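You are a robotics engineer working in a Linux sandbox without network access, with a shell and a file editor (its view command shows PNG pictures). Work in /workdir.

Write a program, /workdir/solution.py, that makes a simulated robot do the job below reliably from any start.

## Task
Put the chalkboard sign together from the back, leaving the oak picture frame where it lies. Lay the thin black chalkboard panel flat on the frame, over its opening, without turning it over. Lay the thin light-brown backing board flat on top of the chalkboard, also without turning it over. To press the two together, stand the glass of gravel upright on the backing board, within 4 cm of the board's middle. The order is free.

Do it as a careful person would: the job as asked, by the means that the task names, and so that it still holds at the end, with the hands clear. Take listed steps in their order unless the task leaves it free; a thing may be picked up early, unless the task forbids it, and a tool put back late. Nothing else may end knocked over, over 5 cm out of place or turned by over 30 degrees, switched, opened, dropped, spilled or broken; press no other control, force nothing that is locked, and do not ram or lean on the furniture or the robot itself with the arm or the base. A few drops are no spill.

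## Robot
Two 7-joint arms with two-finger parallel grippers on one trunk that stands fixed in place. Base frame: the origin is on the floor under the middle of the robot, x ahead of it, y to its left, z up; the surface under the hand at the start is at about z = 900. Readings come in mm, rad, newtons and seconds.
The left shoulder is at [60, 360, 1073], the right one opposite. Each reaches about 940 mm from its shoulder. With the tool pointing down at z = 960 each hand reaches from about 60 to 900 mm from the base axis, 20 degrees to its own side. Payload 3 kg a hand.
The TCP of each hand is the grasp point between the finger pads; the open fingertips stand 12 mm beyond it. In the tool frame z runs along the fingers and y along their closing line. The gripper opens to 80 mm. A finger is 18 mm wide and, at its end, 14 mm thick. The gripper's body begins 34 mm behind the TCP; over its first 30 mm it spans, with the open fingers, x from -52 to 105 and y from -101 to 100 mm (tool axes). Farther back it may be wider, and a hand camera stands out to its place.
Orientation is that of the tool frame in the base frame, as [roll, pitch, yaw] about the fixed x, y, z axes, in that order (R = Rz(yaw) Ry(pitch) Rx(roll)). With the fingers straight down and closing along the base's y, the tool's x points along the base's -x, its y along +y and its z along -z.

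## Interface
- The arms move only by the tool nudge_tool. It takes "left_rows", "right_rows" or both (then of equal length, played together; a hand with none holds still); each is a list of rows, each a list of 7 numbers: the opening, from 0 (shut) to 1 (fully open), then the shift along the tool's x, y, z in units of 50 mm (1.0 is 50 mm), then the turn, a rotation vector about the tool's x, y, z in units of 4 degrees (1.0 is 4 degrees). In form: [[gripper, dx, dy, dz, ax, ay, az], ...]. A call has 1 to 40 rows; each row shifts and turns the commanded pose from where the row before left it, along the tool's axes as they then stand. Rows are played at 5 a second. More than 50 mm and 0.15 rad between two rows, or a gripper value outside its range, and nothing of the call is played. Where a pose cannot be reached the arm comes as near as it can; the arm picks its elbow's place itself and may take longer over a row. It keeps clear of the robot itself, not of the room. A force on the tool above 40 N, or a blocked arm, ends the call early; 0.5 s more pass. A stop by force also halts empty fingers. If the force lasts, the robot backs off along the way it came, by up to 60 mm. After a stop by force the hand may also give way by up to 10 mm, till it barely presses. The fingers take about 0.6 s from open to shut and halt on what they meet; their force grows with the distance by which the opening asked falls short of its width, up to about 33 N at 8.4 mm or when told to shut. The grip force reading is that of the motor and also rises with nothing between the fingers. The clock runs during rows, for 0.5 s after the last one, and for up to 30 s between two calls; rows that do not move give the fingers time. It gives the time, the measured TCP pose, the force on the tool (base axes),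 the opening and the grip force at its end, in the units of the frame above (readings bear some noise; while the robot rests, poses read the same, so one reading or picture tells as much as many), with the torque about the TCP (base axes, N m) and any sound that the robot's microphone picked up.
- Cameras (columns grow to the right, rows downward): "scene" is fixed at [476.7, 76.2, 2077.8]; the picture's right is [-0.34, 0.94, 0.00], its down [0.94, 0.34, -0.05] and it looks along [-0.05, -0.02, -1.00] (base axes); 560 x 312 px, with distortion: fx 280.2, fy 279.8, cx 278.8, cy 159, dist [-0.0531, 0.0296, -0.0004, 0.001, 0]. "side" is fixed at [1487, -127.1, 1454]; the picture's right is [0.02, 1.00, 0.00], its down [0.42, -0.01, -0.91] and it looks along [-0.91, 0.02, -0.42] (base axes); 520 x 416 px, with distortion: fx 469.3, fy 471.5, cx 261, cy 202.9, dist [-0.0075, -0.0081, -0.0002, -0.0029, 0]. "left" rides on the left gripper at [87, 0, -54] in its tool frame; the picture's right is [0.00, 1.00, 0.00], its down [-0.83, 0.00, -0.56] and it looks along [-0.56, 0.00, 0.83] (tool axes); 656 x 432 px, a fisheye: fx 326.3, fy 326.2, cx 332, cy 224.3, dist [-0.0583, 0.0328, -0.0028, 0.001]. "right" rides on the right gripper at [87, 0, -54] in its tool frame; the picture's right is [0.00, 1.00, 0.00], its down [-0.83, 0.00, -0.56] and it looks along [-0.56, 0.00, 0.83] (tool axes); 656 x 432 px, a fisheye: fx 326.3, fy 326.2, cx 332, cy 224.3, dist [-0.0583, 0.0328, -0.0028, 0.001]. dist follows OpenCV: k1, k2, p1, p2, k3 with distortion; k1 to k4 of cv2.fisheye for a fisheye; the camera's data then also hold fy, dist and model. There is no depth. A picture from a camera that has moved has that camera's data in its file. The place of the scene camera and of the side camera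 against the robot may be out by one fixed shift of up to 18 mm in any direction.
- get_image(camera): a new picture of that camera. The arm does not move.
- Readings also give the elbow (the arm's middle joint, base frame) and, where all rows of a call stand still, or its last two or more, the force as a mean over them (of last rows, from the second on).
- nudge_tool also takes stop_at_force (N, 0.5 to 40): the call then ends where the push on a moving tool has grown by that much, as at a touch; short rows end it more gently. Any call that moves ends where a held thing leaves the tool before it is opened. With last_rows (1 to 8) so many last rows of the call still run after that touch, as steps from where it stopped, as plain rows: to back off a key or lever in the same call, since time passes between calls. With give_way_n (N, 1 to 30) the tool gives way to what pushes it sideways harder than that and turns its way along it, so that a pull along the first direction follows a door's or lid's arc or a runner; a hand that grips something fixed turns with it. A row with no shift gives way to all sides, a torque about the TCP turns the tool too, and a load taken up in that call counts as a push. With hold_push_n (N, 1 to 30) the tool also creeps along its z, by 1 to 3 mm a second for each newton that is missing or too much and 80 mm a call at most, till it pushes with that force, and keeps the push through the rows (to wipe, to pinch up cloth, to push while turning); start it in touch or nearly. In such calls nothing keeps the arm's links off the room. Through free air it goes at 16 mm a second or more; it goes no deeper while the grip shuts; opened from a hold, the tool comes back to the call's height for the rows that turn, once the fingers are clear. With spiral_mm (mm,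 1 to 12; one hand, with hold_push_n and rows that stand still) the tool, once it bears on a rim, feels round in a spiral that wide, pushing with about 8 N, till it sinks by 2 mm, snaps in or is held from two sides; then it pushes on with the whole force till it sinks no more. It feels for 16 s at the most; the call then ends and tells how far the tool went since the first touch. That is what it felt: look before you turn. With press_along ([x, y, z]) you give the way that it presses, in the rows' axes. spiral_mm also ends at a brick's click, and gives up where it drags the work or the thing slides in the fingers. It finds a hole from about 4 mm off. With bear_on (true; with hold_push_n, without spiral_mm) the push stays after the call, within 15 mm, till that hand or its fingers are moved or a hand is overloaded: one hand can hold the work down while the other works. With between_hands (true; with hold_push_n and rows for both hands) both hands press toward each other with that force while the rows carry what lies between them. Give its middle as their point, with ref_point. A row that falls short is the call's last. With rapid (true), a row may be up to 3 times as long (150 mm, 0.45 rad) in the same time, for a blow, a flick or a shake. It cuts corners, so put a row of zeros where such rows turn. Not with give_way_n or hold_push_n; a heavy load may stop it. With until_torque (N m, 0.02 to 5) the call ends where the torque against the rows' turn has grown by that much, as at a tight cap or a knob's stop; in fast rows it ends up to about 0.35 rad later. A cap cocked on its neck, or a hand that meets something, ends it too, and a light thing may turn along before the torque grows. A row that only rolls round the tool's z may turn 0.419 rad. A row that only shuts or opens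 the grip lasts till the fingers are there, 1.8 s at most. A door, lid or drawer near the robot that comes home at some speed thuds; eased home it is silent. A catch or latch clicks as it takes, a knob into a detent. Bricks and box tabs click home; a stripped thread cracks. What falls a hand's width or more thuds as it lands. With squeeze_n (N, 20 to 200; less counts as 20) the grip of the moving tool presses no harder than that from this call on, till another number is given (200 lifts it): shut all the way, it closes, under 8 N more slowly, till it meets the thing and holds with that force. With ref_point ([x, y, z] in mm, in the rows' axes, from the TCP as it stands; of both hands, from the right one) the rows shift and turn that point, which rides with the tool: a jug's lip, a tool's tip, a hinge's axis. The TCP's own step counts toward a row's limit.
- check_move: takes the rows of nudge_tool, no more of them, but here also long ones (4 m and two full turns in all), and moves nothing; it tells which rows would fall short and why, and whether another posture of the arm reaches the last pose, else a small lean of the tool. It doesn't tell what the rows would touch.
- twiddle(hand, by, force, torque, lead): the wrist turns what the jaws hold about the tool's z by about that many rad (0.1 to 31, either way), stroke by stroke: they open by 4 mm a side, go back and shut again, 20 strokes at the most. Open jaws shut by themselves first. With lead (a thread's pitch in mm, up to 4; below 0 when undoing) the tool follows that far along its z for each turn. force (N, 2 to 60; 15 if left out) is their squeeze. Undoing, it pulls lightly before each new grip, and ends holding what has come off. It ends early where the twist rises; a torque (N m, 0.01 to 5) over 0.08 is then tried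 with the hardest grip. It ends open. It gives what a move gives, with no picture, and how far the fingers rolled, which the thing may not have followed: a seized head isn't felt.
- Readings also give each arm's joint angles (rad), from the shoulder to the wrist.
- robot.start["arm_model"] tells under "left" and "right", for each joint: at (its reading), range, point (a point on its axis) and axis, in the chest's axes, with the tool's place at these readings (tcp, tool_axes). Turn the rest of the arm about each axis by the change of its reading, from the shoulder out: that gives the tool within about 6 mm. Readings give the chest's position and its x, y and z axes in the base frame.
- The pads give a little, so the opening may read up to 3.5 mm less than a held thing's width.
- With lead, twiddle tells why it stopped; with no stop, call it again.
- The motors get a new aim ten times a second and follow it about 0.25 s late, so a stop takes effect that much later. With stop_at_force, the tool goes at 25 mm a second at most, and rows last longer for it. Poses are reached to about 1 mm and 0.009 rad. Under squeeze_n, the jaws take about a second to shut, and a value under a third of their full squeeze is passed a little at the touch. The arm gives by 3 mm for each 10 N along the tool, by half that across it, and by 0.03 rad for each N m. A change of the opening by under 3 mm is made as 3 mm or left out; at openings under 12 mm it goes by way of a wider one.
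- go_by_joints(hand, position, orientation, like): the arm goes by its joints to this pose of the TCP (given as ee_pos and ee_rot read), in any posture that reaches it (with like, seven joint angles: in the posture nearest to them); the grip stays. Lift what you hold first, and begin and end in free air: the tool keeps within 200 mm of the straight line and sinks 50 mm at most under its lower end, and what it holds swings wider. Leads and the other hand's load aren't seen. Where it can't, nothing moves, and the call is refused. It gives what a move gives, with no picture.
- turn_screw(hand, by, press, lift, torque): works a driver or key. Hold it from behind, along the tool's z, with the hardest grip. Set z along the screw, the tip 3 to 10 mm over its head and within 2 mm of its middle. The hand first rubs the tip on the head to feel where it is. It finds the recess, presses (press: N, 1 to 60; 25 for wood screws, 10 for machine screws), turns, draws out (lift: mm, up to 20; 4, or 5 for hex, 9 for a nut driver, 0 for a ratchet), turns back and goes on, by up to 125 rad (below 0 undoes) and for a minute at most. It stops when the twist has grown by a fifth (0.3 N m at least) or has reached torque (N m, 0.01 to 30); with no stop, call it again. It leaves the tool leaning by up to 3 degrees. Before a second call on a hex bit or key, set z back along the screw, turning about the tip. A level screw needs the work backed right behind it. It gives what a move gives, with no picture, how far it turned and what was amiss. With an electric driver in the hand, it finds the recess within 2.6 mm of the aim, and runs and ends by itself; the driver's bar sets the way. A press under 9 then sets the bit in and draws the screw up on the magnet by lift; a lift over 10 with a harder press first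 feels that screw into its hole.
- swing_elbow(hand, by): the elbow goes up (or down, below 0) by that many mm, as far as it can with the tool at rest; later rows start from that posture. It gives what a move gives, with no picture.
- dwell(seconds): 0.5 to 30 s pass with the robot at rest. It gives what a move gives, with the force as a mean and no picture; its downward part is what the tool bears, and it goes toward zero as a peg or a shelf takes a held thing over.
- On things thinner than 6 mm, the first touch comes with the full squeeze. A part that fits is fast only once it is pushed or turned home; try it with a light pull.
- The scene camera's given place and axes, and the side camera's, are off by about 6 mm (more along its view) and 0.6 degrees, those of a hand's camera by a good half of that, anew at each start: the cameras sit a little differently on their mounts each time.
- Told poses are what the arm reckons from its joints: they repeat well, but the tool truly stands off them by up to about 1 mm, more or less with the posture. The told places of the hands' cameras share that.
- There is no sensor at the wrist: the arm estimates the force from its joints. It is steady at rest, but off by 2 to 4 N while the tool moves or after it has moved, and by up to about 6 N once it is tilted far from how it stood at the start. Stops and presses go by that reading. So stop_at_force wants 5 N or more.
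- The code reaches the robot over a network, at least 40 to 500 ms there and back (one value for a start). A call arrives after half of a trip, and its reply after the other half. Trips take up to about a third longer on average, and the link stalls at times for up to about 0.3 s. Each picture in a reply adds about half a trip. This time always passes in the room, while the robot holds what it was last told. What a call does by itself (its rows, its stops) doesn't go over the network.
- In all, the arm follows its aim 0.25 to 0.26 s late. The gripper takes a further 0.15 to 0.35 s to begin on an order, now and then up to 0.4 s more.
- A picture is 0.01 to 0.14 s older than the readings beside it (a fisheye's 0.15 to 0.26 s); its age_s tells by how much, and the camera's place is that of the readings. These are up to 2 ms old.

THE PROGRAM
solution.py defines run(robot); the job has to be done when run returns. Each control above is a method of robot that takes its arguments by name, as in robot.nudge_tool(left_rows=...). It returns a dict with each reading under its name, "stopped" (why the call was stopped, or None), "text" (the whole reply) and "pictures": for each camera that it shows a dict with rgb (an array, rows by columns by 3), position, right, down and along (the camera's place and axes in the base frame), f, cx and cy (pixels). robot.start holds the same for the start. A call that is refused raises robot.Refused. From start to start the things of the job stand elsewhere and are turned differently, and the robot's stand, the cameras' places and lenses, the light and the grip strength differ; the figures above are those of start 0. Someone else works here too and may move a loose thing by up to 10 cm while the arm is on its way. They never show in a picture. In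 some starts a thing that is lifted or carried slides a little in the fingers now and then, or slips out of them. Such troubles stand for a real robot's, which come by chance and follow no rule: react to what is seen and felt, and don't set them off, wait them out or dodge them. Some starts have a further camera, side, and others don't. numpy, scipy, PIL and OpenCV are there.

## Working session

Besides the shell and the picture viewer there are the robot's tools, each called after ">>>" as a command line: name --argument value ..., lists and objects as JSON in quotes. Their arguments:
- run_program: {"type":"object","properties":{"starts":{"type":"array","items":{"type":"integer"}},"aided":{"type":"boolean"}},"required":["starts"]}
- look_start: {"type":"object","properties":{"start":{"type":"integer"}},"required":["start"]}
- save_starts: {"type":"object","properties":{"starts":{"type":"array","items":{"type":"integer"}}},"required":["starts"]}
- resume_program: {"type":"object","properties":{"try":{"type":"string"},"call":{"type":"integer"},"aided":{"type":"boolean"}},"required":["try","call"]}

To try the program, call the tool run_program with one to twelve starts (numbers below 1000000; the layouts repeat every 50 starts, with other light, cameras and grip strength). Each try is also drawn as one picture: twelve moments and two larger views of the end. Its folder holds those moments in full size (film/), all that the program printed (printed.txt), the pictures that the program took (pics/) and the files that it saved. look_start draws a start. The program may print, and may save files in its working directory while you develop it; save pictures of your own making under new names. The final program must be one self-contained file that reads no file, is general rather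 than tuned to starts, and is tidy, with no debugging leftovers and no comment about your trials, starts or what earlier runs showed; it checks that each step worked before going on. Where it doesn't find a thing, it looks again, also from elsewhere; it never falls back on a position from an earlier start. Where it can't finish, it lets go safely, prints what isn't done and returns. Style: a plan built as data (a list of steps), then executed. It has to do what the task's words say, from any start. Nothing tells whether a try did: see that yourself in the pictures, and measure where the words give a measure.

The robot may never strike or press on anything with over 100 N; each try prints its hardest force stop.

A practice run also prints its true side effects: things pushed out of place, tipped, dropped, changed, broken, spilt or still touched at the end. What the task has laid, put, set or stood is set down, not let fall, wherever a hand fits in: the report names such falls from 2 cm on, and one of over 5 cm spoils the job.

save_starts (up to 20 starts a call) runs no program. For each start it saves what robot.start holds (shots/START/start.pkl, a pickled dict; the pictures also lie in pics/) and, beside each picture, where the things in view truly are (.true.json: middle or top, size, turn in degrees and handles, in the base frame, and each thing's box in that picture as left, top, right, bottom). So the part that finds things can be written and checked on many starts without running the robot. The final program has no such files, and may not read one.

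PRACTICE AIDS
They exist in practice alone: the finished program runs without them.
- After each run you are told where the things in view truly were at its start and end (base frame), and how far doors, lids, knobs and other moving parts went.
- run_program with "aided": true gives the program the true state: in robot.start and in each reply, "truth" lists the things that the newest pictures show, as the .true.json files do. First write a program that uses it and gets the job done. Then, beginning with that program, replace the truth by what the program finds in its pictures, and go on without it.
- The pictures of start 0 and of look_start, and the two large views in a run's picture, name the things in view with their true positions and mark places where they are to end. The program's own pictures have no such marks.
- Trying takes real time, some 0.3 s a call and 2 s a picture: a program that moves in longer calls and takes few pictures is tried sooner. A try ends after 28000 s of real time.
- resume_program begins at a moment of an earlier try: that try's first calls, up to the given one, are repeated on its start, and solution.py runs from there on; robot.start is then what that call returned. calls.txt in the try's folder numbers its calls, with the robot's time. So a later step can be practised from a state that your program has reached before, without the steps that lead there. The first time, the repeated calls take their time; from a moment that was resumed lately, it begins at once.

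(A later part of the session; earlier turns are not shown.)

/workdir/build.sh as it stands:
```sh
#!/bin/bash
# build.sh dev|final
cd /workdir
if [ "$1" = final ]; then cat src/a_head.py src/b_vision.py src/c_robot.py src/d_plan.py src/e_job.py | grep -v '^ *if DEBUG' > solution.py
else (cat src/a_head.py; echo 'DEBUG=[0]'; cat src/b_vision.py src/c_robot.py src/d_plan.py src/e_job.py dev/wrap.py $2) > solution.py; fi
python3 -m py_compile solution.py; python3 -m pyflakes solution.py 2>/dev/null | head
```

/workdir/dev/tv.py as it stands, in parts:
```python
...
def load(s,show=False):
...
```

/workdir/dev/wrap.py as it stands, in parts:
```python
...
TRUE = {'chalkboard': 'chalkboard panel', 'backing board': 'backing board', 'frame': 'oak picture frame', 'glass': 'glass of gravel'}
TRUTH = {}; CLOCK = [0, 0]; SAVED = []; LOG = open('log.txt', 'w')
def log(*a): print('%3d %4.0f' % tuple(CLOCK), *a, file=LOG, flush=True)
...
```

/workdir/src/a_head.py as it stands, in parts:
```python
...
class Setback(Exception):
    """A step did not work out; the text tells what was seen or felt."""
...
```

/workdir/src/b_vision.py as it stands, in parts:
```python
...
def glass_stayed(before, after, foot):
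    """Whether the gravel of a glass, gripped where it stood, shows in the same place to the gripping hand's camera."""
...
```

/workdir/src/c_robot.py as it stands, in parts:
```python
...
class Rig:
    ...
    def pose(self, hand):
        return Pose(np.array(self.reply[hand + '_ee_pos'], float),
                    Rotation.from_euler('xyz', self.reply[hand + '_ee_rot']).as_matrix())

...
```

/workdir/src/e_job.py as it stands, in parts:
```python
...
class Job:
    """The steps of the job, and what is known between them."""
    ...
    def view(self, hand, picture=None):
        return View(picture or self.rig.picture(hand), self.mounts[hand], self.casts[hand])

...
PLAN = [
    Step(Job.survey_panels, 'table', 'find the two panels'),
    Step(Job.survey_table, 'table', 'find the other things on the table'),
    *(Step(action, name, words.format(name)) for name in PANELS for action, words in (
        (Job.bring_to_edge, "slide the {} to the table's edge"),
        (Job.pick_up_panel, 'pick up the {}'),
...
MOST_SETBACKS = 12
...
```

```bash
cd /workdir; cat src/b_vision.py; cat dev/wrap.py dev/force.py dev/ed.py
```

```text
# ---------------------------------------------------------------- seeing

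# Colours are (log green, log red/green, log green/blue): middle and spread.
TABLE_COLOUR = np.array([4.65, 0.39, 0.38])
COLOURS = {
    'chalkboard': ((4.35, 0.13, 0.08), (0.75, 0.12, 0.10)),
    'backing board': ((4.90, 0.14, 0.22), (0.75, 0.11, 0.10)),
    'gravel': ((4.70, 0.06, 0.07), (1.10, 0.14, 0.14)),
}
TWO_SIDES = 60              # points of an outline; one corner alone fits a rectangle turned the wrong way as well
EDGE_WEIGHTS = np.array([1.0, 2.0, 2.0])


def likeness(colour, name):
    middle, spread = COLOURS[name]
    return np.exp(-0.5 * (((colour - middle) / spread) ** 4).sum(-1))


def saturation(colour):
    return colour[..., 1] + colour[..., 2]


def ramp(values, low, high):
    return np.clip((values - low) / (high - low), 0, 1)


def ground(x_range, y_range, z, step):
    x, y = np.meshgrid(np.arange(*x_range, step), np.arange(*y_range, step), indexing='ij')
    return np.stack([x, y, np.full(x.shape, z)], -1).astype(float)


class View:
    """A hand camera's picture that can be read at points of the room."""

    def __init__(self, picture, mount, cast):
        self.picture = picture
        axes = np.column_stack([picture[name] for name in ('right', 'down', 'along')])
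        self.camera = Pose(np.array(picture['position'], float), axes) @ mount
        red, green, blue = np.log(cv2.GaussianBlur(picture['rgb'].astype('f4'), (0, 0), 0.6) + 6).transpose(2, 0, 1)
        self.colour = (np.dstack([green, red - green, green - blue]) - cast).astype('f4')
        self.dark_lines = cv2.GaussianBlur(green, (0, 0), 2) - green
        self.grain = cv2.GaussianBlur(np.abs(self.dark_lines), (0, 0), 1.5)

    def read(self, points, layer=None):
        """The layer (the colour if none is given) at these points, and which of them are in sight."""
        picture = self.picture
        x, y, z = np.moveaxis(self.camera.inverse().place(points), -1, 0)
        radius = np.hypot(x, y) + 1e-9
        angle = np.arctan2(radius, z)
        scale = angle * np.polyval([*picture['dist'][::-1], 1], angle ** 2) / radius
        u, v = picture['f'] * x * scale + picture['cx'], picture['fy'] * y * scale + picture['cy']
        on_fingers = (y * scale > 0.235) & (np.abs(x * scale) > 0.27) | (y * scale > 0.55)
        seen = (angle < 1.0) & (u > 1) & (u < self.colour.shape[1] - 2) & (v > 1) & ~on_fingers
        values = cv2.remap(self.colour if layer is None else layer, u.astype('f4'), v.astype('f4'),
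                           cv2.INTER_CUBIC, borderMode=cv2.BORDER_REPLICATE)
        return values, seen

    def colour_cast(self):
        """How far this camera's table colour is from the usual one."""
        colour, seen = self.read(ground((420, 900), (-600, 600), TABLE_Z, 10))
        wood = colour[seen & (saturation(colour) > 0.45)]
        return np.median(wood, 0) - TABLE_COLOUR if len(wood) > 100 else np.zeros(3)


@dataclass
class Sighting:
    pose: Pose
    view: View
    edge: np.ndarray        # the points of its outline that were seen


def best_of(sightings, least=0):
    """The sighting with the most of its outline seen, if more than `least` of the 120 points are; else None."""
    return max((one for one in sightings if one and len(one.edge) > least), key=lambda one: len(one.edge), default=None)


def match_rectangle(grid, evidence, half, bands):
    """The likeliest poses of an outline, each turned differently, judged by bands (from, to, weight) round it."""
    step = grid[1, 0, 0] - grid[0, 0, 0]
    reach = int((np.hypot(*half) + 40) / step)
    x, y = np.mgrid[-reach:reach + 1, -reach:reach + 1] * step
    scores, poses = [], []
    for yaw in rad(np.arange(-90, 90, 3)):
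        cos, sin = np.cos(yaw), np.sin(yaw)
        outside = np.maximum(np.abs(x * cos + y * sin) - half[0], np.abs(y * cos - x * sin) - half[1])
        masks = [((outside > low) & (outside <= high), weight) for low, high, weight in bands]
        kernel = sum(mask * weight / mask.sum() for mask, weight in masks).astype('f4')
        score = cv2.filter2D(evidence.astype('f4'), -1, kernel, borderType=cv2.BORDER_CONSTANT)
        scores.append(score.max())
        poses.append(flat(*grid[np.unravel_index(score.argmax(), score.shape)], yaw))
    peaks = maximum_filter(scores, 5, mode='wrap') == scores
    return [poses[k] for k in np.argsort(scores)[::-1] if peaks[k]][:4]


def fit_outline(view, pose, half, edge_strength, reach, sizes=(0, -2.5, 2.5), drop=lambda normal, distance: 0):
    """Moves a rectangle within its plane onto the edges in the picture; None if they aren't there."""
    offsets = np.arange(-reach - 16, reach + 16.1, 0.5)
    strengths, slopes, feet, normals = [], [], [], []
    for normal, direction, distance, length in sides_of(pose, half):
        along = np.linspace(12 - length, length - 12, 120)
        points = (pose.p - UP * drop(normal, distance) + along[:, None, None] * direction
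                  + (distance + offsets)[:, None] * normal)
        colour, seen = view.read(points)
        colour, seen = colour.reshape(30, 4, -1, 3).mean(1), seen.reshape(30, 4, -1).all(1)
        strengths.append(edge_strength(colour) * seen)
        for place in along.reshape(30, 4).mean(1):
            slopes.append([*(normal @ pose.R)[:2], -place, distance / np.mean(half)])
            feet.append(pose.p + distance * normal + place * direction)
            normals.append(normal)
    strength, slopes = np.concatenate(strengths), np.array(slopes)
    rows = np.arange(len(slopes))

    def strength_at(shifts, source):
        return map_coordinates(source, np.broadcast_arrays(rows[:, None], (shifts - offsets[0]) * 2), order=1)

    votes = gaussian_filter1d(np.minimum(strength, 1), 3, axis=1)
    shifts, best, fit = np.arange(-reach, reach + 0.1), -1, None
    for yaw, size in product(np.linspace(-1, 1, 2 * reach + 1) * reach / 220, sizes):
        vote = strength_at(slopes[:, :2].sum(1)[:, None] * shifts + (slopes[:, 2:] @ (yaw, size))[:, None], votes)
        vote *= 1 - 0.02 * abs(size)
        along_x, along_y = (np.abs(slopes[:, k]) @ vote for k in (0, 1))
        if along_x.max() + along_y.max() > best:
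            best = along_x.max() + along_y.max()
            fit = np.array([shifts[along_x.argmax()], shifts[along_y.argmax()], yaw, size])
    for window in (4, 3, 2):
        tried = (slopes @ fit)[:, None] + np.arange(-window, window + 0.01, 0.1)
        values = strength_at(tried, strength)
        peak = values.argmax(1)
        edge = tried[rows, peak]
        weight = np.minimum(values.max(1), 1) * (peak > 0) * (peak < values.shape[1] - 1)
        for _ in range(4):
            trust = weight / (1 + ((edge - slopes @ fit) / (0.4 * window)) ** 2)
            normal_matrix = slopes.T @ (slopes * trust[:, None]) + np.diag([0.01, 0.01, 100, 2])
            fit = np.linalg.solve(normal_matrix, slopes.T @ (trust * edge))
    good = (weight > 0.4) & (np.abs(edge - slopes @ fit) < 1.5)
    support = good.reshape(4, 30).mean(1)
    if DEBUG: DEBUG.append((support.round(2), fit.round(3)))
    if support.mean() < 0.33 or min(support[0::2].sum(), support[1::2].sum()) < 0.4:
        return None
    return Sighting(pose @ flat(fit[0], fit[1], 0, fit[2]), view, (feet + edge[:, None] * normals)[good])


def fit_panel(view, name, guess, reach=12):
    def edge_strength(colour):
        change = np.linalg.norm(gaussian_filter1d(colour, 2, axis=1, order=1) * EDGE_WEIGHTS, axis=-1)
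        inside = np.roll(likeness(colour, name), 9, axis=1) * np.roll(ramp(change, 0.022, 0.008), 12, axis=1)
        return change / 0.025 * gaussian_filter1d(inside, 3, axis=1)

    return fit_outline(view, guess, PANEL_HALF, edge_strength, reach)


def fit_frame(view, guess, reach=8):
    def edge_strength(colour):
        change = gaussian_filter1d(colour, 2.5, axis=1, order=1)
        wood = np.roll(ramp(saturation(colour), 0.65, 0.9), 8, axis=1)
        return (-saturation(change) + 0.3 * change[..., 0]).clip(0) / 0.022 * gaussian_filter1d(wood, 3, axis=1)

    def drop(normal, distance):
        wall_in_sight = (view.camera.p - guess.p) @ normal > distance
        return FRAME_SHOULDER_Z - TABLE_Z if wall_in_sight else 0

    half = np.subtract(FRAME_HALF, 1.5)
    return fit_outline(view, guess.raised_to(FRAME_SHOULDER_Z), half, edge_strength, reach, drop=drop)


def fit_opening(view, guess, reach=12):
    """The empty frame, measured finely by the rim of its opening: light ledge outside, dark wall inside."""
    def edge_strength(colour):
        return gaussian_filter1d(colour[..., 0], 2, axis=1, order=1).clip(0) / 0.09

    half = np.subtract(PANEL_HALF, LEDGE_WIDTH)
    return fit_outline(view, guess.raised_to(LEDGE_Z), half, edge_strength, reach, sizes=(0,))


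def find_panel(view, name, z, table_edge=None):
    grid = ground((160, 960), (-900, 900), z, 5)
    colour, seen = view.read(grid)
    seen &= grid[..., 0] > (table_edge or 0)
    plain = ramp(view.read(grid, view.grain)[0], 0.08, 0.04)
    evidence = (likeness(colour, name) * plain - 0.4) * seen
    guesses = match_rectangle(grid, evidence, PANEL_HALF, [(-200, -5, 1), (3, 25, -1)])
    return best_of((fit_panel(view, name, guess) for guess in guesses), TWO_SIDES)


def find_frame(view):
    grid = ground((160, 960), (-600, 600), LEDGE_Z, 5)
    seen = view.read(grid)[1]
    evidence = (ramp(view.read(grid, view.grain)[0], 0.02, 0.12) - 0.2) * seen
    rebate = [(-44, -30, 1), (-30, -4, 0.3), (8, 30, -0.3), (-90, -56, -1)]
    guesses = match_rectangle(grid, evidence, FRAME_HALF, rebate)
    return best_of((fit_frame(view, guess) for guess in guesses), TWO_SIDES)


def find_table_edge(view, frame):
    """The x of the table's near edge, from where the wood begins beside the frame."""
    grid = ground((150, 560), (-900, 900), TABLE_Z, 2)
    colour, seen = view.read(grid)
    wood = cv2.erode(((saturation(colour) > 0.42) & seen).astype('u1'), np.ones((6, 1)), anchor=(0, 0))
    first, columns = wood.argmax(0), np.arange(grid.shape[1])
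    starts = grid[first, columns]
    beside = Block(frame, FRAME_HALF).distance(starts) > 45
    x = starts[(first > 4) & seen[first - 5, columns] & beside, 0]
    if len(x) < 60:
        return None
    return float(np.median(x[x < np.sort(x)[30] + 8]))


def ring_mean(values, step, inner, outer):
    reach = int(outer / step) + 1
    radius = np.hypot(*np.mgrid[-reach:reach + 1, -reach:reach + 1]) * step
    ring = ramp(radius, inner - step, inner) * ramp(radius, outer + step, outer)
    return cv2.filter2D(values.astype('f4'), -1, (ring / ring.sum()).astype('f4'), borderType=cv2.BORDER_CONSTANT)


def rim_score(view, grid):
    dark, seen = view.read(grid, view.dark_lines)
    step = grid[1, 0, 0] - grid[0, 0, 0]
    return ring_mean(np.tanh(dark / 0.06) * seen, step, GLASS_RADIUS - 0.5, GLASS_RADIUS + 0.5)


def fit_glass(view, foot, reach):
    """The foot of the glass whose rim fits best within reach of a guess, and how plainly that rim is seen."""
    x, y, z = foot + UP * GLASS_HEIGHT
    size = reach + GLASS_RADIUS + 4
    grid = ground((x - size, x + size), (y - size, y + size), z, 0.5)
    score = rim_score(view, grid) * (np.linalg.norm(grid - (x, y, z), axis=-1) < reach)
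    return at_height(grid[np.unravel_index(score.argmax(), score.shape)], foot[2]), score.max()


def find_glass(view, foot_z, least=0.37):
    """The middle of the foot of an upright glass: a dark ring above a heap of grey stones."""
    grid = ground((260, 1120), (-640, 640), foot_z + GLASS_HEIGHT, 2)
    heap = grid - UP * 60
    colour, seen = view.read(heap)
    stones = likeness(colour, 'gravel') * ramp(view.read(heap, view.grain)[0], 0.02, 0.045) * seen
    score = rim_score(view, grid) * (ring_mean(stones, 2, 0, 22) - ring_mean(stones, 2, 46, 60)).clip(0)
    rim = grid[np.unravel_index(score.argmax(), score.shape)]
    if DEBUG: o = score.copy(); o[np.linalg.norm(grid - rim, axis=-1) < 30] = 0; DEBUG.append((score.max(), o.max()))
    return fit_glass(view, at_height(rim, foot_z), 5)[0] if score.max() > least else None


def glass_stayed(before, after, foot):
    """Whether the gravel of a glass, gripped where it stood, shows in the same place to the gripping hand's camera."""
    heap = before.camera.inverse().place(foot + UP * 35)
    patch, area = (view.read(view.camera.place(heap + ground((-size, size), (-size, size), 0, 0.5)), view.dark_lines)[0]
                   for view, size in ((before, 20), (after, 26)))
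    if DEBUG: m = cv2.matchTemplate(area, patch, cv2.TM_CCOEFF_NORMED); DEBUG.append(('stay', round(float(m.max()), 2), (np.array(np.unravel_index(m.argmax(), m.shape)) - 12) / 2))
    return cv2.matchTemplate(area, patch, cv2.TM_CCOEFF_NORMED).max() > 0.5


def find_glue_gun(views):
    """Points that fill the purple glue gun, the one tall thing about, carved out from several views."""
    grids, filled = [], []
    for z in np.arange(TABLE_Z + GLUE_GUN_HEIGHT, TABLE_Z, -12):
        grids.append(ground((300, 1100), (-300, 700), z, 10))
        purple, bare = 0, False
        for view in views:
            colour, seen = view.read(grids[-1])
            purple += seen & (colour[..., 2] < -0.13) & (colour[..., 1] > 0.06)
            bare |= seen & (colour[..., 1] > 0.2) & (colour[..., 2] > 0.18)
        filled.append((purple >= 2) & ~bare)
    lumps = label(filled, np.ones((3, 3, 3)))[0]
    return np.array(grids)[(lumps > 0) & (np.bincount(lumps.ravel())[lumps] > 60)]


def find_clutter(view, edge, known):
    """Points on the small things that lie about on the table, the known blocks left out."""
    grid = ground((edge + 25, edge + 420), (-880, 880), TABLE_Z + 10, 8)
    grain, seen = view.read(grid, view.grain)
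    busy = seen & (grain > 0.07) & np.all([block.distance(grid) > 35 for block in known], 0)
    return grid[cv2.morphologyEx(busy.astype('u1'), cv2.MORPH_OPEN, np.ones((2, 2))) > 0]


def mount_error(sightings):
    """How the camera sits off its told place, from views of one panel; None if they disagree."""
    first = sightings[0].pose
    prior = np.array([3, 3, 3, rad(0.35), rad(0.35), rad(0.35), 1e3, 1e3, 1e3, 1])

    def mount(values):
        return Pose(values[:3], Rotation.from_rotvec(values[3:6]).as_matrix())

    def misses(values):
        panel, result = first @ flat(values[6], values[7], 0, values[8]), []
        for sighting in sightings:
            told = sighting.view.camera
            camera = told @ mount(values)
            rays = told.inverse().place(sighting.edge) @ camera.R.T
            height = camera.p[2] - first.p[2]
            local = panel.inverse().place(camera.p - rays * height / rays[:, 2:])
            result.append((np.abs(local[:, :2]) - PANEL_HALF).max(1) - values[9] * height / 500)
        return np.concatenate(result)

    values = least_squares(lambda v: np.append(misses(v) / 1.2, v / prior), np.zeros(10), loss='soft_l1').x
    if DEBUG: DEBUG.append((np.abs(misses(values)).mean(), values))
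    return mount(values) if np.abs(misses(values)).mean() < 0.8 and np.abs(values / prior).max() < 4 else None


# ---- development wrapper
import time, pickle, traceback, collections
np.set_printoptions(precision=1, suppress=True, linewidth=200)
TRUE = {'chalkboard': 'chalkboard panel', 'backing board': 'backing board', 'frame': 'oak picture frame', 'glass': 'glass of gravel'}
TRUTH = {}; CLOCK = [0, 0]; SAVED = []; LOG = open('log.txt', 'w')
def log(*a): print('%3d %4.0f' % tuple(CLOCK), *a, file=LOG, flush=True)
class Spy:
    def __init__(s, r): s.r = r; s.start = r.start; s.Refused = r.Refused
    def __getattr__(s, n):
        def call(**k):
            rep = getattr(s.r, n)(**k); CLOCK[0] += 1; CLOCK[1] = rep.get('time', CLOCK[1])
            if n == 'get_image':
                for t in rep.get('truth') or []: TRUTH[t['name']] = t
            if rep.get('stopped') and 'as much as was asked' not in rep['stopped']:
                h = 'left' if 'left_rows' in k else 'right'
                log('  stopped:', rep['stopped'][:150], np.array(rep[h + '_ee_pos']), rep[h + '_contact_force'])
            return rep
        return call
def err(name, pose):
    t = TRUTH.get(TRUE[name])
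    if not t: return ''
    return 'err %s %.1f | z %s tilt %s' % ((pose.p - t['centre'])[:2], np.degrees(wrap(pose.yaw - rad(t['yaw']), np.pi)), t['centre'][2], t.get('tilt'))
def hook(cls, n, before=None, after=None):
    f = getattr(cls, n)
    def g(s, *a, **k):
        if before: before(s, *a, **k)
        r = f(s, *a, **k)
        if after: after(s, r, *a, **k)
        return r
    setattr(cls, n, g)
def last(tag): return next((d for d in DEBUG[::-1] if isinstance(d, tuple) and isinstance(d[0], str) and d[0] == tag), None)
def sup(): return next((''.join(str(min(9, int(x * 10))) for x in d[0]) for d in DEBUG[::-1] if isinstance(d, tuple) and np.shape(d[0]) == (4,)), '')
def fmt(p): return '%s %.1f' % (p.p[:2], np.degrees(p.yaw))
hook(Job, 'search_panel', after=lambda s, r, n, v: log(' panel', fmt(r), err(n, r)))
hook(Job, 'locate_rebate', after=lambda s, r, h: log(' frame', h, fmt(s.planner.frame), sup(), err('frame', s.planner.frame)))
hook(Job, 'locate_glass', after=lambda s, r, h: log(' glass', h, r, '%.2f %.2f' % DEBUG[-1], err('glass', flat(*r, 0))))
hook(Job, 'confirm_panel', after=lambda s, r, n: log(' confirm', last('confirm')[1], sup(), err(n, s.planner.panels[n])))
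hook(Job, 'sight_load', after=lambda s, r, v: log(' hold', r[1] and (round(mismatch(*r), 1), last('droop')[1:], err(s.load.name, r[1])), '|| expected', err(s.load.name, r[0])[:22]))
hook(Job, 'confirm_glass', after=lambda s, r, h: log(' rim', last('rim')[1:]))
hook(Rig, 'holds', after=lambda s, r, h: r or log(' holds', r, s.width(h), s.reply[h + '_finger_force']))
hook(Job, 'notice_glass', before=lambda s, v: DEBUG.append(('changed',)), after=lambda s, r, v: len(last('changed')) > 1 and log(' CHANGED', last('changed')))
hook(Job, 'drag', before=lambda s, n, g: log(' drag to', fmt(g)))
hook(Job, 'turn_panel', before=lambda s, n, w, e, sl: log(' turn to', fmt(sl[-1]), 'by', e.offset, round(np.degrees(e.slant))))
hook(Job, 'pinch', after=lambda s, r, n, w, e: log(' pinched', e.offset, round(np.degrees(e.slant)), e.depth, s.rig.width(s.hands[n]), s.rig.reply[s.hands[n] + '_finger_force']))
hook(Job, 'touch_down', after=lambda s, r, h, z: log(' touch %.1f w %.1f' % (s.rig.pose(h).p[2] - z, s.rig.width(h)), last('seat') if z > 920 else ''))
hook(Job, 'calibrate', after=lambda s, r, h, *a: log(' mount', h, s.mounts[h].p, np.degrees(Rotation.from_matrix(s.mounts[h].R).as_rotvec())))
hook(Job, 'view', after=lambda s, r, h, p=None: SAVED.append((CLOCK[0] if p is None else -1 - (h == 'left'), h, r.picture, (s.mounts[h].p, s.mounts[h].R), s.casts[h], dict(TRUTH))))
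_stayed = glass_stayed
def glass_stayed(*a):
    r = _stayed(*a); log(' stayed', last('stay')[1:], TRUTH[TRUE['glass']]['centre']); return r
def traced(step):
    f = step.action
    def g(job, thing):
        log(step.words); del DEBUG[1:]
        try: f(job, thing)
        except Exception as e:
            log('SETBACK', e, *[job.rig.angles(h) for h in SIDE if 'way' in str(e)], dict(collections.Counter(d.split()[0] for d in DEBUG[-300:] if isinstance(d, str)))); raise
        if 'other things' in step.words:
            P = job.planner; log(' edge', P.edge, 'glass', P.glass, err('glass', flat(*P.glass, 0)), 'frame', err('frame', P.frame))
            SAVED.append(('solids', P.solids['glue gun'].tree.data, P.solids['clutter'].tree.data))
        if 'seat' in step.words: log(' seated', last('seat'), err(thing, job.planner.frame))
    step.action = g
for _s in PLAN: traced(_s)
MOST_SETBACKS = 5
_run = run
def run(robot):
    t0 = time.process_time()
    try: _run(Spy(robot))
    finally:
        log('cpu %.0f' % (time.process_time() - t0)); pickle.dump(SAVED, open('views.pkl', 'wb'))

PLAN[2:10] = []
N = [0]; _carry = Job.carry; MOST_SETBACKS = 2
def carry(self, way, step=25, angle=0.07):
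    hand, rig = self.load.hand, self.rig
    if len(way) > 1: N[0] += 1; raise Setback('enough')
    if len(self.load.trail) == 1 and self.setbacks in (0, 1):
        log('FORCED SLIDE, pitch', np.degrees(np.arcsin(-rig.pose(hand).R[2, 2])))
        o = rig.opening[hand]; g = rig.pose(hand); rig.set_fingers(hand, 1); rig.move(hand, [g.shifted(UP * (14, 5)[self.setbacks])]); rig.set_fingers(hand, o); rig.holds(hand)
    _carry(self, way, step, angle)
Job.carry = carry
def sub(f,a,b,n=1):
    s=open(f).read(); assert s.count(a)>=1,(f,a); open(f,'w').write(s.replace(a,b) if n==0 else s.replace(a,b,n))
A,V,C,P,J,W=['src/a_head.py','src/b_vision.py','src/c_robot.py','src/d_plan.py','src/e_job.py','dev/wrap.py']
```

```bash
cd /workdir; sed -n '60,$p' runs/027_start171/log.txt | cut -c1-240; ls runs/027_start171 runs/027_start171/pics | head -80
```

```text
runs/027_start171:
calls.txt
film
film.png
log.txt
pics
printed.txt
solution.py
views.pkl

runs/027_start171/pics:
000_left.json
000_left.png
000_right.json
000_right.png
000_scene.json
000_scene.png
000_side.json
000_side.png
003_left.json
003_left.png
006_right.json
006_right.png
010_left.json
010_left.png
013_left.json
013_left.png
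017_right.json
017_right.png
021_right.json
021_right.png
025_left.json
025_left.png
027_right.json
027_right.png
032_right.json
032_right.png
037_left.json
037_left.png
040_left.json
040_left.png
049_left.json
049_left.png
057_left.json
057_left.png
069_left.json
069_left.png
073_left.json
073_left.png
081_left.json
081_left.png
089_left.json
089_left.png
101_left.json
101_left.png
104_left.json
104_left.png
111_left.json
111_left.png
115_left.json
115_left.png
```

```bash
cd /workdir; tail -n 32 runs/027_start171/log.txt | cut -c1-240; sed -n '80,97p' runs/027_start171/calls.txt | cut -c1-260
```

```text
  0    0 find the two panels
 11   16  mount left [ 1.2  4.5 -5.6] [-0.   0.2 -0.4]
 17   25  mount right [ 2.9 -2.7 -1.6] [-0.5 -0.4  0.2]
 17   25 find the other things on the table
 26   38  frame right [424.5  73.1] 87.5 8959 err [-0.5 -1.9] -0.5 | z 921.0 tilt 0
 26   38  edge 262.0 glass [908.  19. 900.] err [ 0. -3.] 5.0 | z 950.0 tilt 0 frame err [-0.5 -1.9] -0.5 | z 921.0 tilt 0
 26   38 pick up the glass
 30   45  glass left [908.5  20.5 900. ] 0.74 0.23 err [ 0.5 -1.5] 5.0 | z 950.0 tilt 0
 33   49  rim (array([ 7.5, -2.5]), 0.27)
 39   62 stand the glass on the backing board
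 39   62 FORCED SLIDE, pitch 54.99175079684471
 44   70  force [-0.3, -0.5, -4.6] 74.3 30.7
 46   71  stayed (0.11, array([-3.5, -5. ])) [908.0, 22.0, 953.0]
 46   71 SETBACK the glass has slid in the fingers {}
 52   82 pick up the glass
 55   86  glass left [909.   19.5 900. ] 0.64 0.21 err [ 1.  -1.5] 5.0 | z 950.0 tilt 0
 58   90  rim (array([ 6.5, -1.5]), 0.26)
 64  103 stand the glass on the backing board
 64  103 FORCED SLIDE, pitch 45.07480137755953
 69  111  force [-0.1, -0.8, -6.0] 74.3 31.2
 71  112  stayed (0.38, array([ 0., -6.])) [908.0, 20.0, 963.0]
 71  112 SETBACK the glass has slid in the fingers {'reach': 1}
 77  125 pick up the glass
 80  129  glass left [908.5  18.5 900. ] 0.69 0.23 err [ 0.5 -2.5] 5.0 | z 950.0 tilt 0
 83  133  rim (array([ 7., -1.]), 0.26)
 89  145 stand the glass on the backing board
 90  147  force [1.1, -1.2, -4.5] 73.7 30.6
 92  148  stayed (0.97, array([0., 0.])) [908.0, 20.0, 968.0]
 93  150   stopped: stopped in row 8 (left hand): the held thing left the tool; the commanded pose is now the measured one [ 802.7   33.1 1005. ] [0.5, -0.5, -0.8]
 93  150 SETBACK a move was stopped: stopped in row 8 (left hand): the held thing left the tool; the commanded pose is now the measured one {}
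 94  152  holds False 63.8 0.1
 97  159 cpu 5
80 129.1 s get_image
81 131.6 s nudge_tool
82 132.7 s dwell
83 132.9 s get_image
84 138.0 s nudge_tool
85 140.1 s nudge_tool
86 142.0 s nudge_tool
87 144.1 s dwell
88 145.3 s dwell
89 145.4 s get_image
90 146.6 s nudge_tool
91 147.7 s dwell
92 147.9 s get_image
93 150.0 s nudge_tool
94 152.2 s dwell
95 154.1 s nudge_tool
96 155.5 s nudge_tool
97 158.6 s nudge_tool
```

View /workdir/runs/027_start171/film.png

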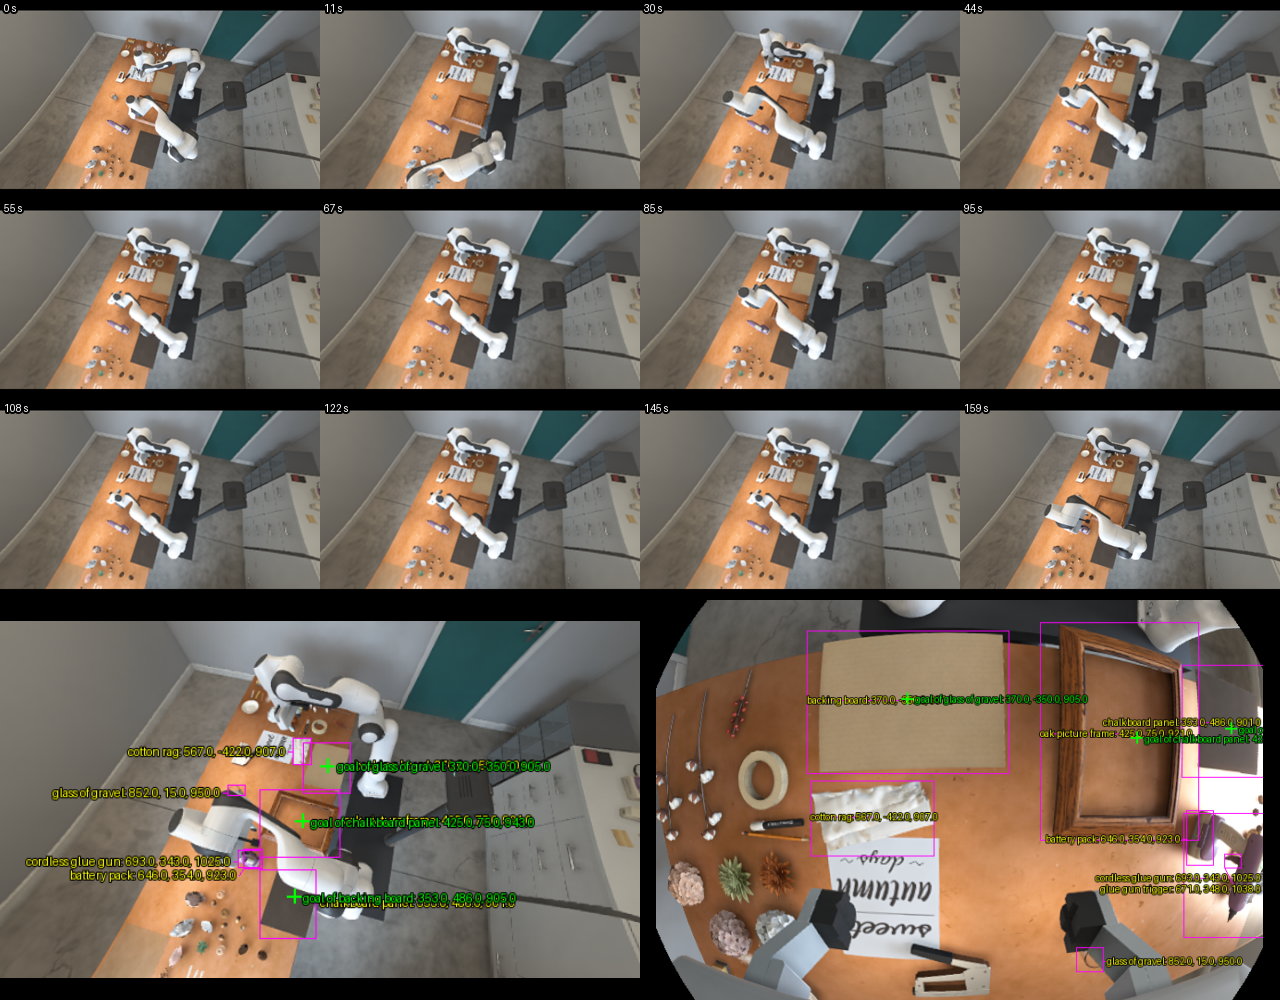

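```bash
cd /workdir; for r in runs/*_start21 runs/*_start71 runs/*_start121; do echo == $r; sed -n '/pick up the glass/,$p' $r/log.txt | cut -c1-200 | head -24; done; grep -l "left the tool" runs/*/log.txt
```

```text
== runs/008_start21
== runs/015_start71
168  333 pick up the glass
171  338  glass left [911.  20. 900.] [0.699999988079071, 0.23999999463558197] err [ 3. -2.] 5.0 | z 950.0 tilt 0
174  342 SETBACK the glass is not seen where it stood {'reach': 24}
174  342 pick up the glass
177  347  glass left [911.   19.5 900. ] [0.6000000238418579, 0.23999999463558197] err [ 3.  -2.5] 5.0 | z 950.0 tilt 0
180  352  rim (array([ 33., -22.]), 0.31)
183  361 stand the glass on the backing board
190  381 check the sign
193  385  glass left [426.   75.5 941. ] [0.5400000214576721, 0.12999999523162842] err [ 1.  -0.5] 5.0 | z 991.0 tilt 0
195  388 cpu 14
== runs/021_start121
181  369 pick up the glass
184  373  glass left [909.   19.5 900. ] 0.68 0.25 err [ 1.  -2.5] 5.0 | z 950.0 tilt 0
187  377  rim (array([0. , 0.5]), 0.46)
190  387 stand the glass on the backing board
192  392   stopped: stopped in row 12 (left hand): the held thing left the tool; the commanded pose is now the measured one [ 704.7   46.1 1006.1] [1.6, 0.1, 1.0]
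192  392 SETBACK a move was stopped: stopped in row 12 (left hand): the held thing left the tool; the commanded pose is now the measured one {'reach': 1}
193  394  holds False 0.0 17.5
196  402 pick up the glass
208  414 SETBACK the glass was not found {}
209  418 pick up the glass
221  432 SETBACK the glass was not found {}
222  435 pick up the glass
234  449 SETBACK the glass was not found {}
235  451 pick up the glass
247  467 SETBACK the glass was not found {}
248  470 cpu 24
== runs/022_start121
== runs/023_start121
== runs/024_start121
runs/015_start65/log.txt
runs/021_start116/log.txt
runs/021_start121/log.txt
runs/027_start171/log.txtsed: can't read runs/008_start21/log.txt: No such file or directory
sed: can't read runs/022_start121/log.txt: No such file or directory
sed: can't read runs/023_start121/log.txt: No such file or directory
sed: can't read runs/024_start121/log.txt: No such file or directory
```

```bash
cd /workdir; cat > dev/force2.py <<'EOF'

PLAN[2:10] = []
_carry = Job.carry; MOST_SETBACKS = 2
def carry(self, way, step=25, angle=0.07):
    hand, rig = self.load.hand, self.rig
    if len(way) > 1:
        for k in range(2):
            a, b = [p @ self.load.hold for p in self.load.trail[1:3]]
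            _carry(self, [a], 15, 0.06); _carry(self, [b], 15, 0.06)
            glass_stayed(self.load.view, self.view(hand), self.load.trail[0].p)
        _carry(self, [a], 15, 0.06)
        raise Setback('enough')
    if len(self.load.trail) == 1: log('PITCH', np.degrees(np.arcsin(-rig.pose(hand).R[2, 2])), rig.pose(hand).p, TRUTH[TRUE['glass']]['centre'])
    _carry(self, way, step, angle)
Job.carry = carry
EOF
./build.sh dev dev/force2.py
```

```text
(no output)
```

>>> run_program --starts '[171,121,221,271,321]' --aided true

```text
start 171: the program ran to its end; ended at 140 s after 83 calls; force stops 0; side effects: glass of gravel was let fall 2 cm into its place; picture: runs/028_start171/film.png
truly, at the start (base frame, mm): chalkboard panel middle [353.0, 486.0, 901.0], turned 179.0 degrees; oak picture frame middle [425.0, 75.0, 921.0], turned 88.0 degrees; backing board middle [370.0, -350.0, 901.0], turned -180.0 degrees; glass of gravel middle [908.0, 22.0, 950.0], turned -5.0 degrees; cordless glue gun middle [693.0, 343.0, 1025.0], turned -14.0 degrees; glue gun trigger middle [671.0, 348.0, 1038.0], slid to -0.0 (shut 0.0, open 14.0); cotton rag middle [567.0, -422.0, 907.0], its own corners [[523.0, -335.0, 907.0], [532.0, -538.0, 909.0], [644.0, -510.0, 901.0], [593.0, -308.0, 901.0]], 44% lying open; battery pack middle [646.0, 354.0, 923.0], turned -14.0 degrees; lettering sheet middle [755.0, -412.0, 900.0], its own corners [[619.0, -299.0, 900.0], [612.0, -515.0, 900.0], [891.0, -524.0, 900.0], [898.0, -309.0, 900.0]], 100% lying open; staple gun lever middle [882.0, -296.0, 911.0], turned to -0.0 degrees (shut 0.0, open 25.0); chalk marker middle [589.0, -620.0, 908.0], turned 2.0 degrees; staple gun middle [954.0, -288.0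, 911.0], turned -90.0 degrees
truly, at the end (base frame, mm): chalkboard panel middle [353.0, 486.0, 901.0], turned 179.0 degrees; oak picture frame middle [425.0, 75.0, 921.0], turned 88.0 degrees; backing board middle [370.0, -350.0, 901.0], turned -180.0 degrees; glass of gravel middle [877.0, 8.0, 950.0], turned 55.0 degrees; cordless glue gun middle [693.0, 343.0, 1025.0], turned -14.0 degrees; glue gun trigger middle [671.0, 348.0, 1038.0], slid to -0.0 (shut 0.0, open 14.0); battery pack middle [646.0, 354.0, 923.0], turned -14.0 degrees; cotton rag middle [567.0, -422.0, 907.0], its own corners [[523.0, -335.0, 907.0], [532.0, -538.0, 909.0], [644.0, -510.0, 901.0], [593.0, -308.0, 901.0]], 44% lying open
truly, parts that move: glue gun trigger slides from 0 (shut) to 14 (open) mm: -0 at the start, -0 to -0 on the way, -0 at the end; staple gun lever turns from 0 (shut) to 25 (open) degrees: -0 at the start, -0 to -0 on the way, -0 at the end; glue gun switch slides from 0 (shut) to 11 (open) mm: 11 at the start, 11 to 11 on the way, 11 at the end
Could not stand the glass on the backing board: there is no free way to carry the glass
Could not stand the glass on the backing board: there is no free way to carry the glass
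Could not stand the glass on the backing board: a move was stopped: stopped in row 6 (left hand): the held thing left the tool; the commanded pose is now the measured one
Not done: pick up the glass; stand the glass on the backing board; check the sign

start 121: the program ran to its end; ended at 239 s after 126 calls; force stops 0; side effects: none; picture: runs/028_start121/film.png
truly, at the start (base frame, mm): chalkboard panel middle [353.0, 486.0, 901.0], turned 179.0 degrees; oak picture frame middle [425.0, 75.0, 921.0], turned 88.0 degrees; backing board middle [370.0, -350.0, 901.0], turned -180.0 degrees; glass of gravel middle [908.0, 22.0, 950.0], turned -5.0 degrees; cordless glue gun middle [693.0, 343.0, 1025.0], turned -14.0 degrees; glue gun trigger middle [671.0, 348.0, 1038.0], slid to -0.0 (shut 0.0, open 14.0); cotton rag middle [567.0, -422.0, 907.0], its own corners [[523.0, -335.0, 907.0], [532.0, -538.0, 909.0], [644.0, -510.0, 901.0], [593.0, -308.0, 901.0]], 44% lying open; battery pack middle [646.0, 354.0, 923.0], turned -14.0 degrees; lettering sheet middle [755.0, -412.0, 900.0], its own corners [[619.0, -299.0, 900.0], [612.0, -515.0, 900.0], [891.0, -524.0, 900.0], [898.0, -309.0, 900.0]], 100% lying open; chalk marker middle [589.0, -620.0, 908.0], turned 2.0 degrees; staple gun lever middle [882.0, -296.0, 911.0], turned to -0.0 degrees (shut 0.0, open 25.0); masking tape middle [500.0, -645.0, 912.0], turned -70.0 degrees; pencil middle [615.0, -635.0, 904.0], turned 86.0 degrees
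truly, at the end (base frame, mm): chalkboard panel middle [353.0, 486.0, 901.0], turned 179.0 degrees; oak picture frame middle [425.0, 75.0, 921.0], turned 88.0 degrees; backing board middle [370.0, -350.0, 901.0], turned -180.0 degrees; glass of gravel middle [912.0, 24.0, 950.0], turned 3.0 degrees; cordless glue gun middle [693.0, 343.0, 1025.0], turned -14.0 degrees; glue gun trigger middle [671.0, 348.0, 1038.0], slid to -0.0 (shut 0.0, open 14.0); battery pack middle [646.0, 354.0, 923.0], turned -14.0 degrees; cotton rag middle [567.0, -422.0, 907.0], its own corners [[523.0, -335.0, 907.0], [532.0, -538.0, 909.0], [644.0, -510.0, 901.0], [593.0, -308.0, 901.0]], 44% lying open
truly, parts that move: glue gun trigger slides from 0 (shut) to 14 (open) mm: -0 at the start, -0 to -0 on the way, -0 at the end; staple gun lever turns from 0 (shut) to 25 (open) degrees: -0 at the start, -0 to -0 on the way, -0 at the end; glue gun switch slides from 0 (shut) to 11 (open) mm: 11 at the start, 11 to 11 on the way, 11 at the end
Could not stand the glass on the backing board: enough
Could not stand the glass on the backing board: enough
Could not stand the glass on the backing board: enough
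Not done: pick up the glass; stand the glass on the backing board; check the sign

start 221: the program ran to its end; ended at 216 s after 126 calls; force stops 0; side effects: none; picture: runs/028_start221/film.png
truly, at the start (base frame, mm): chalkboard panel middle [353.0, 486.0, 901.0], turned 179.0 degrees; oak picture frame middle [425.0, 75.0, 921.0], turned 88.0 degrees; backing board middle [370.0, -350.0, 901.0], turned 180.0 degrees; glass of gravel middle [908.0, 22.0, 950.0], turned -5.0 degrees; cordless glue gun middle [693.0, 342.0, 1025.0], turned -14.0 degrees; glue gun trigger middle [671.0, 348.0, 1038.0], slid to -0.0 (shut 0.0, open 14.0); battery pack middle [646.0, 354.0, 923.0], turned -14.0 degrees; cotton rag middle [567.0, -422.0, 907.0], its own corners [[523.0, -335.0, 907.0], [532.0, -538.0, 909.0], [644.0, -510.0, 901.0], [593.0, -308.0, 901.0]], 44% lying open; lettering sheet middle [755.0, -412.0, 900.0], its own corners [[619.0, -300.0, 900.0], [612.0, -515.0, 900.0], [891.0, -525.0, 900.0], [898.0, -309.0, 900.0]], 100% lying open; small foam pumpkin middle [730.0, 572.0, 921.0], turned -90.0 degrees; staple gun lever middle [882.0, -296.0, 911.0], turned to -0.0 degrees (shut 0.0, open 25.0)
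truly, at the end (base frame, mm): chalkboard panel middle [353.0, 486.0, 901.0], turned 179.0 degrees; oak picture frame middle [425.0, 75.0, 921.0], turned 88.0 degrees; backing board middle [370.0, -350.0, 901.0], turned 180.0 degrees; glass of gravel middle [910.0, 20.0, 950.0], turned -4.0 degrees; cordless glue gun middle [693.0, 342.0, 1025.0], turned -14.0 degrees; glue gun trigger middle [671.0, 348.0, 1038.0], slid to -0.0 (shut 0.0, open 14.0); battery pack middle [646.0, 354.0, 923.0], turned -14.0 degrees; cotton rag middle [567.0, -422.0, 907.0], its own corners [[523.0, -335.0, 907.0], [532.0, -538.0, 909.0], [644.0, -510.0, 901.0], [593.0, -308.0, 901.0]], 44% lying open
truly, parts that move: glue gun trigger slides from 0 (shut) to 14 (open) mm: -0 at the start, -0 to -0 on the way, -0 at the end; staple gun lever turns from 0 (shut) to 25 (open) degrees: -0 at the start, -0 to -0 on the way, -0 at the end; glue gun switch slides from 0 (shut) to 11 (open) mm: 11 at the start, 11 to 11 on the way, 11 at the end
Could not stand the glass on the backing board: enough
Could not stand the glass on the backing board: enough
Could not stand the glass on the backing board: enough
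Not done: pick up the glass; stand the glass on the backing board; check the sign

start 271: the program ran to its end; ended at 218 s after 126 calls; force stops 0; side effects: none; picture: runs/028_start271/film.png
truly, at the start (base frame, mm): chalkboard panel middle [353.0, 486.0, 901.0], turned 179.0 degrees; oak picture frame middle [425.0, 75.0, 921.0], turned 88.0 degrees; backing board middle [370.0, -350.0, 901.0], turned 180.0 degrees; glass of gravel middle [908.0, 22.0, 950.0], turned -5.0 degrees; cordless glue gun middle [693.0, 342.0, 1025.0], turned -14.0 degrees; glue gun trigger middle [671.0, 348.0, 1038.0], slid to -0.0 (shut 0.0, open 14.0); battery pack middle [646.0, 354.0, 923.0], turned -14.0 degrees; cotton rag middle [567.0, -422.0, 907.0], its own corners [[523.0, -335.0, 907.0], [532.0, -538.0, 909.0], [644.0, -510.0, 901.0], [593.0, -308.0, 901.0]], 44% lying open; lettering sheet middle [755.0, -412.0, 900.0], its own corners [[619.0, -300.0, 900.0], [612.0, -515.0, 900.0], [891.0, -525.0, 900.0], [898.0, -309.0, 900.0]], 100% lying open
truly, at the end (base frame, mm): chalkboard panel middle [353.0, 486.0, 901.0], turned 179.0 degrees; oak picture frame middle [425.0, 75.0, 921.0], turned 88.0 degrees; backing board middle [370.0, -350.0, 901.0], turned 180.0 degrees; glass of gravel middle [913.0, 21.0, 950.0], turned 2.0 degrees; cordless glue gun middle [693.0, 342.0, 1025.0], turned -14.0 degrees; glue gun trigger middle [671.0, 348.0, 1038.0], slid to -0.0 (shut 0.0, open 14.0); battery pack middle [646.0, 354.0, 923.0], turned -14.0 degrees; cotton rag middle [567.0, -422.0, 907.0], its own corners [[523.0, -335.0, 907.0], [532.0, -538.0, 909.0], [644.0, -510.0, 901.0], [593.0, -308.0, 901.0]], 44% lying open
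truly, parts that move: glue gun trigger slides from 0 (shut) to 14 (open) mm: -0 at the start, -0 to -0 on the way, -0 at the end; glue gun switch slides from 0 (shut) to 11 (open) mm: 11 at the start, 11 to 11 on the way, 11 at the end; staple gun lever turns from 0 (shut) to 25 (open) degrees: -0 at the start, -0 to -0 on the way, -0 at the end
Could not stand the glass on the backing board: enough
Could not stand the glass on the backing board: enough
Could not stand the glass on the backing board: enough
Not done: pick up the glass; stand the glass on the backing board; check the sign

start 321: the program ran to its end; ended at 223 s after 126 calls; force stops 0; side effects: none; picture: runs/028_start321/film.png
truly, at the start (base frame, mm): chalkboard panel middle [353.0, 486.0, 901.0], turned 179.0 degrees; oak picture frame middle [425.0, 75.0, 921.0], turned 88.0 degrees; backing board middle [370.0, -350.0, 901.0], turned -180.0 degrees; glass of gravel middle [908.0, 22.0, 950.0], turned -5.0 degrees; glue gun trigger middle [671.0, 348.0, 1038.0], slid to -0.0 (shut 0.0, open 14.0); cordless glue gun middle [693.0, 343.0, 1025.0], turned -14.0 degrees; glue gun switch middle [654.0, 379.0, 1088.0], slid to 11.0 (shut 0.0, open 11.0); cotton rag middle [567.0, -422.0, 907.0], its own corners [[523.0, -335.0, 907.0], [532.0, -538.0, 909.0], [644.0, -510.0, 901.0], [593.0, -308.0, 901.0]], 44% lying open; battery pack middle [646.0, 354.0, 923.0], turned -14.0 degrees; lettering sheet middle [755.0, -412.0, 900.0], its own corners [[619.0, -299.0, 900.0], [612.0, -515.0, 900.0], [891.0, -524.0, 900.0], [898.0, -309.0, 900.0]], 100% lying open; chalk marker middle [589.0, -620.0, 908.0], turned 2.0 degrees; staple gun lever middle [882.0, -296.0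, 911.0], turned to -0.0 degrees (shut 0.0, open 25.0); pencil middle [615.0, -635.0, 904.0], turned 86.0 degrees; masking tape middle [500.0, -645.0, 912.0], turned -70.0 degrees; silk dahlia middle [694.0, -640.0, 921.0], turned -70.0 degrees; marker cap middle [593.0, -673.0, 909.0], turned 2.0 degrees
truly, at the end (base frame, mm): chalkboard panel middle [353.0, 486.0, 901.0], turned 179.0 degrees; oak picture frame middle [425.0, 75.0, 921.0], turned 88.0 degrees; backing board middle [370.0, -350.0, 901.0], turned -180.0 degrees; glass of gravel middle [909.0, 24.0, 950.0], turned -4.0 degrees; glue gun switch middle [654.0, 379.0, 1088.0], slid to 11.0 (shut 0.0, open 11.0); cordless glue gun middle [693.0, 343.0, 1025.0], turned -14.0 degrees; glue gun trigger middle [671.0, 348.0, 1038.0], slid to -0.0 (shut 0.0, open 14.0); battery pack middle [646.0, 354.0, 923.0], turned -14.0 degrees; cotton rag middle [567.0, -422.0, 907.0], its own corners [[523.0, -335.0, 907.0], [532.0, -538.0, 909.0], [644.0, -510.0, 901.0], [593.0, -308.0, 901.0]], 44% lying open
truly, parts that move: glue gun trigger slides from 0 (shut) to 14 (open) mm: -0 at the start, -0 to -0 on the way, -0 at the end; glue gun switch slides from 0 (shut) to 11 (open) mm: 11 at the start, 11 to 11 on the way, 11 at the end; staple gun lever turns from 0 (shut) to 25 (open) degrees: -0 at the start, -0 to -0 on the way, -0 at the end
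Could not stand the glass on the backing board: enough
Could not stand the glass on the backing board: enough
Could not stand the glass on the backing board: enough
Not done: pick up the glass; stand the glass on the backing board; check the sign
```

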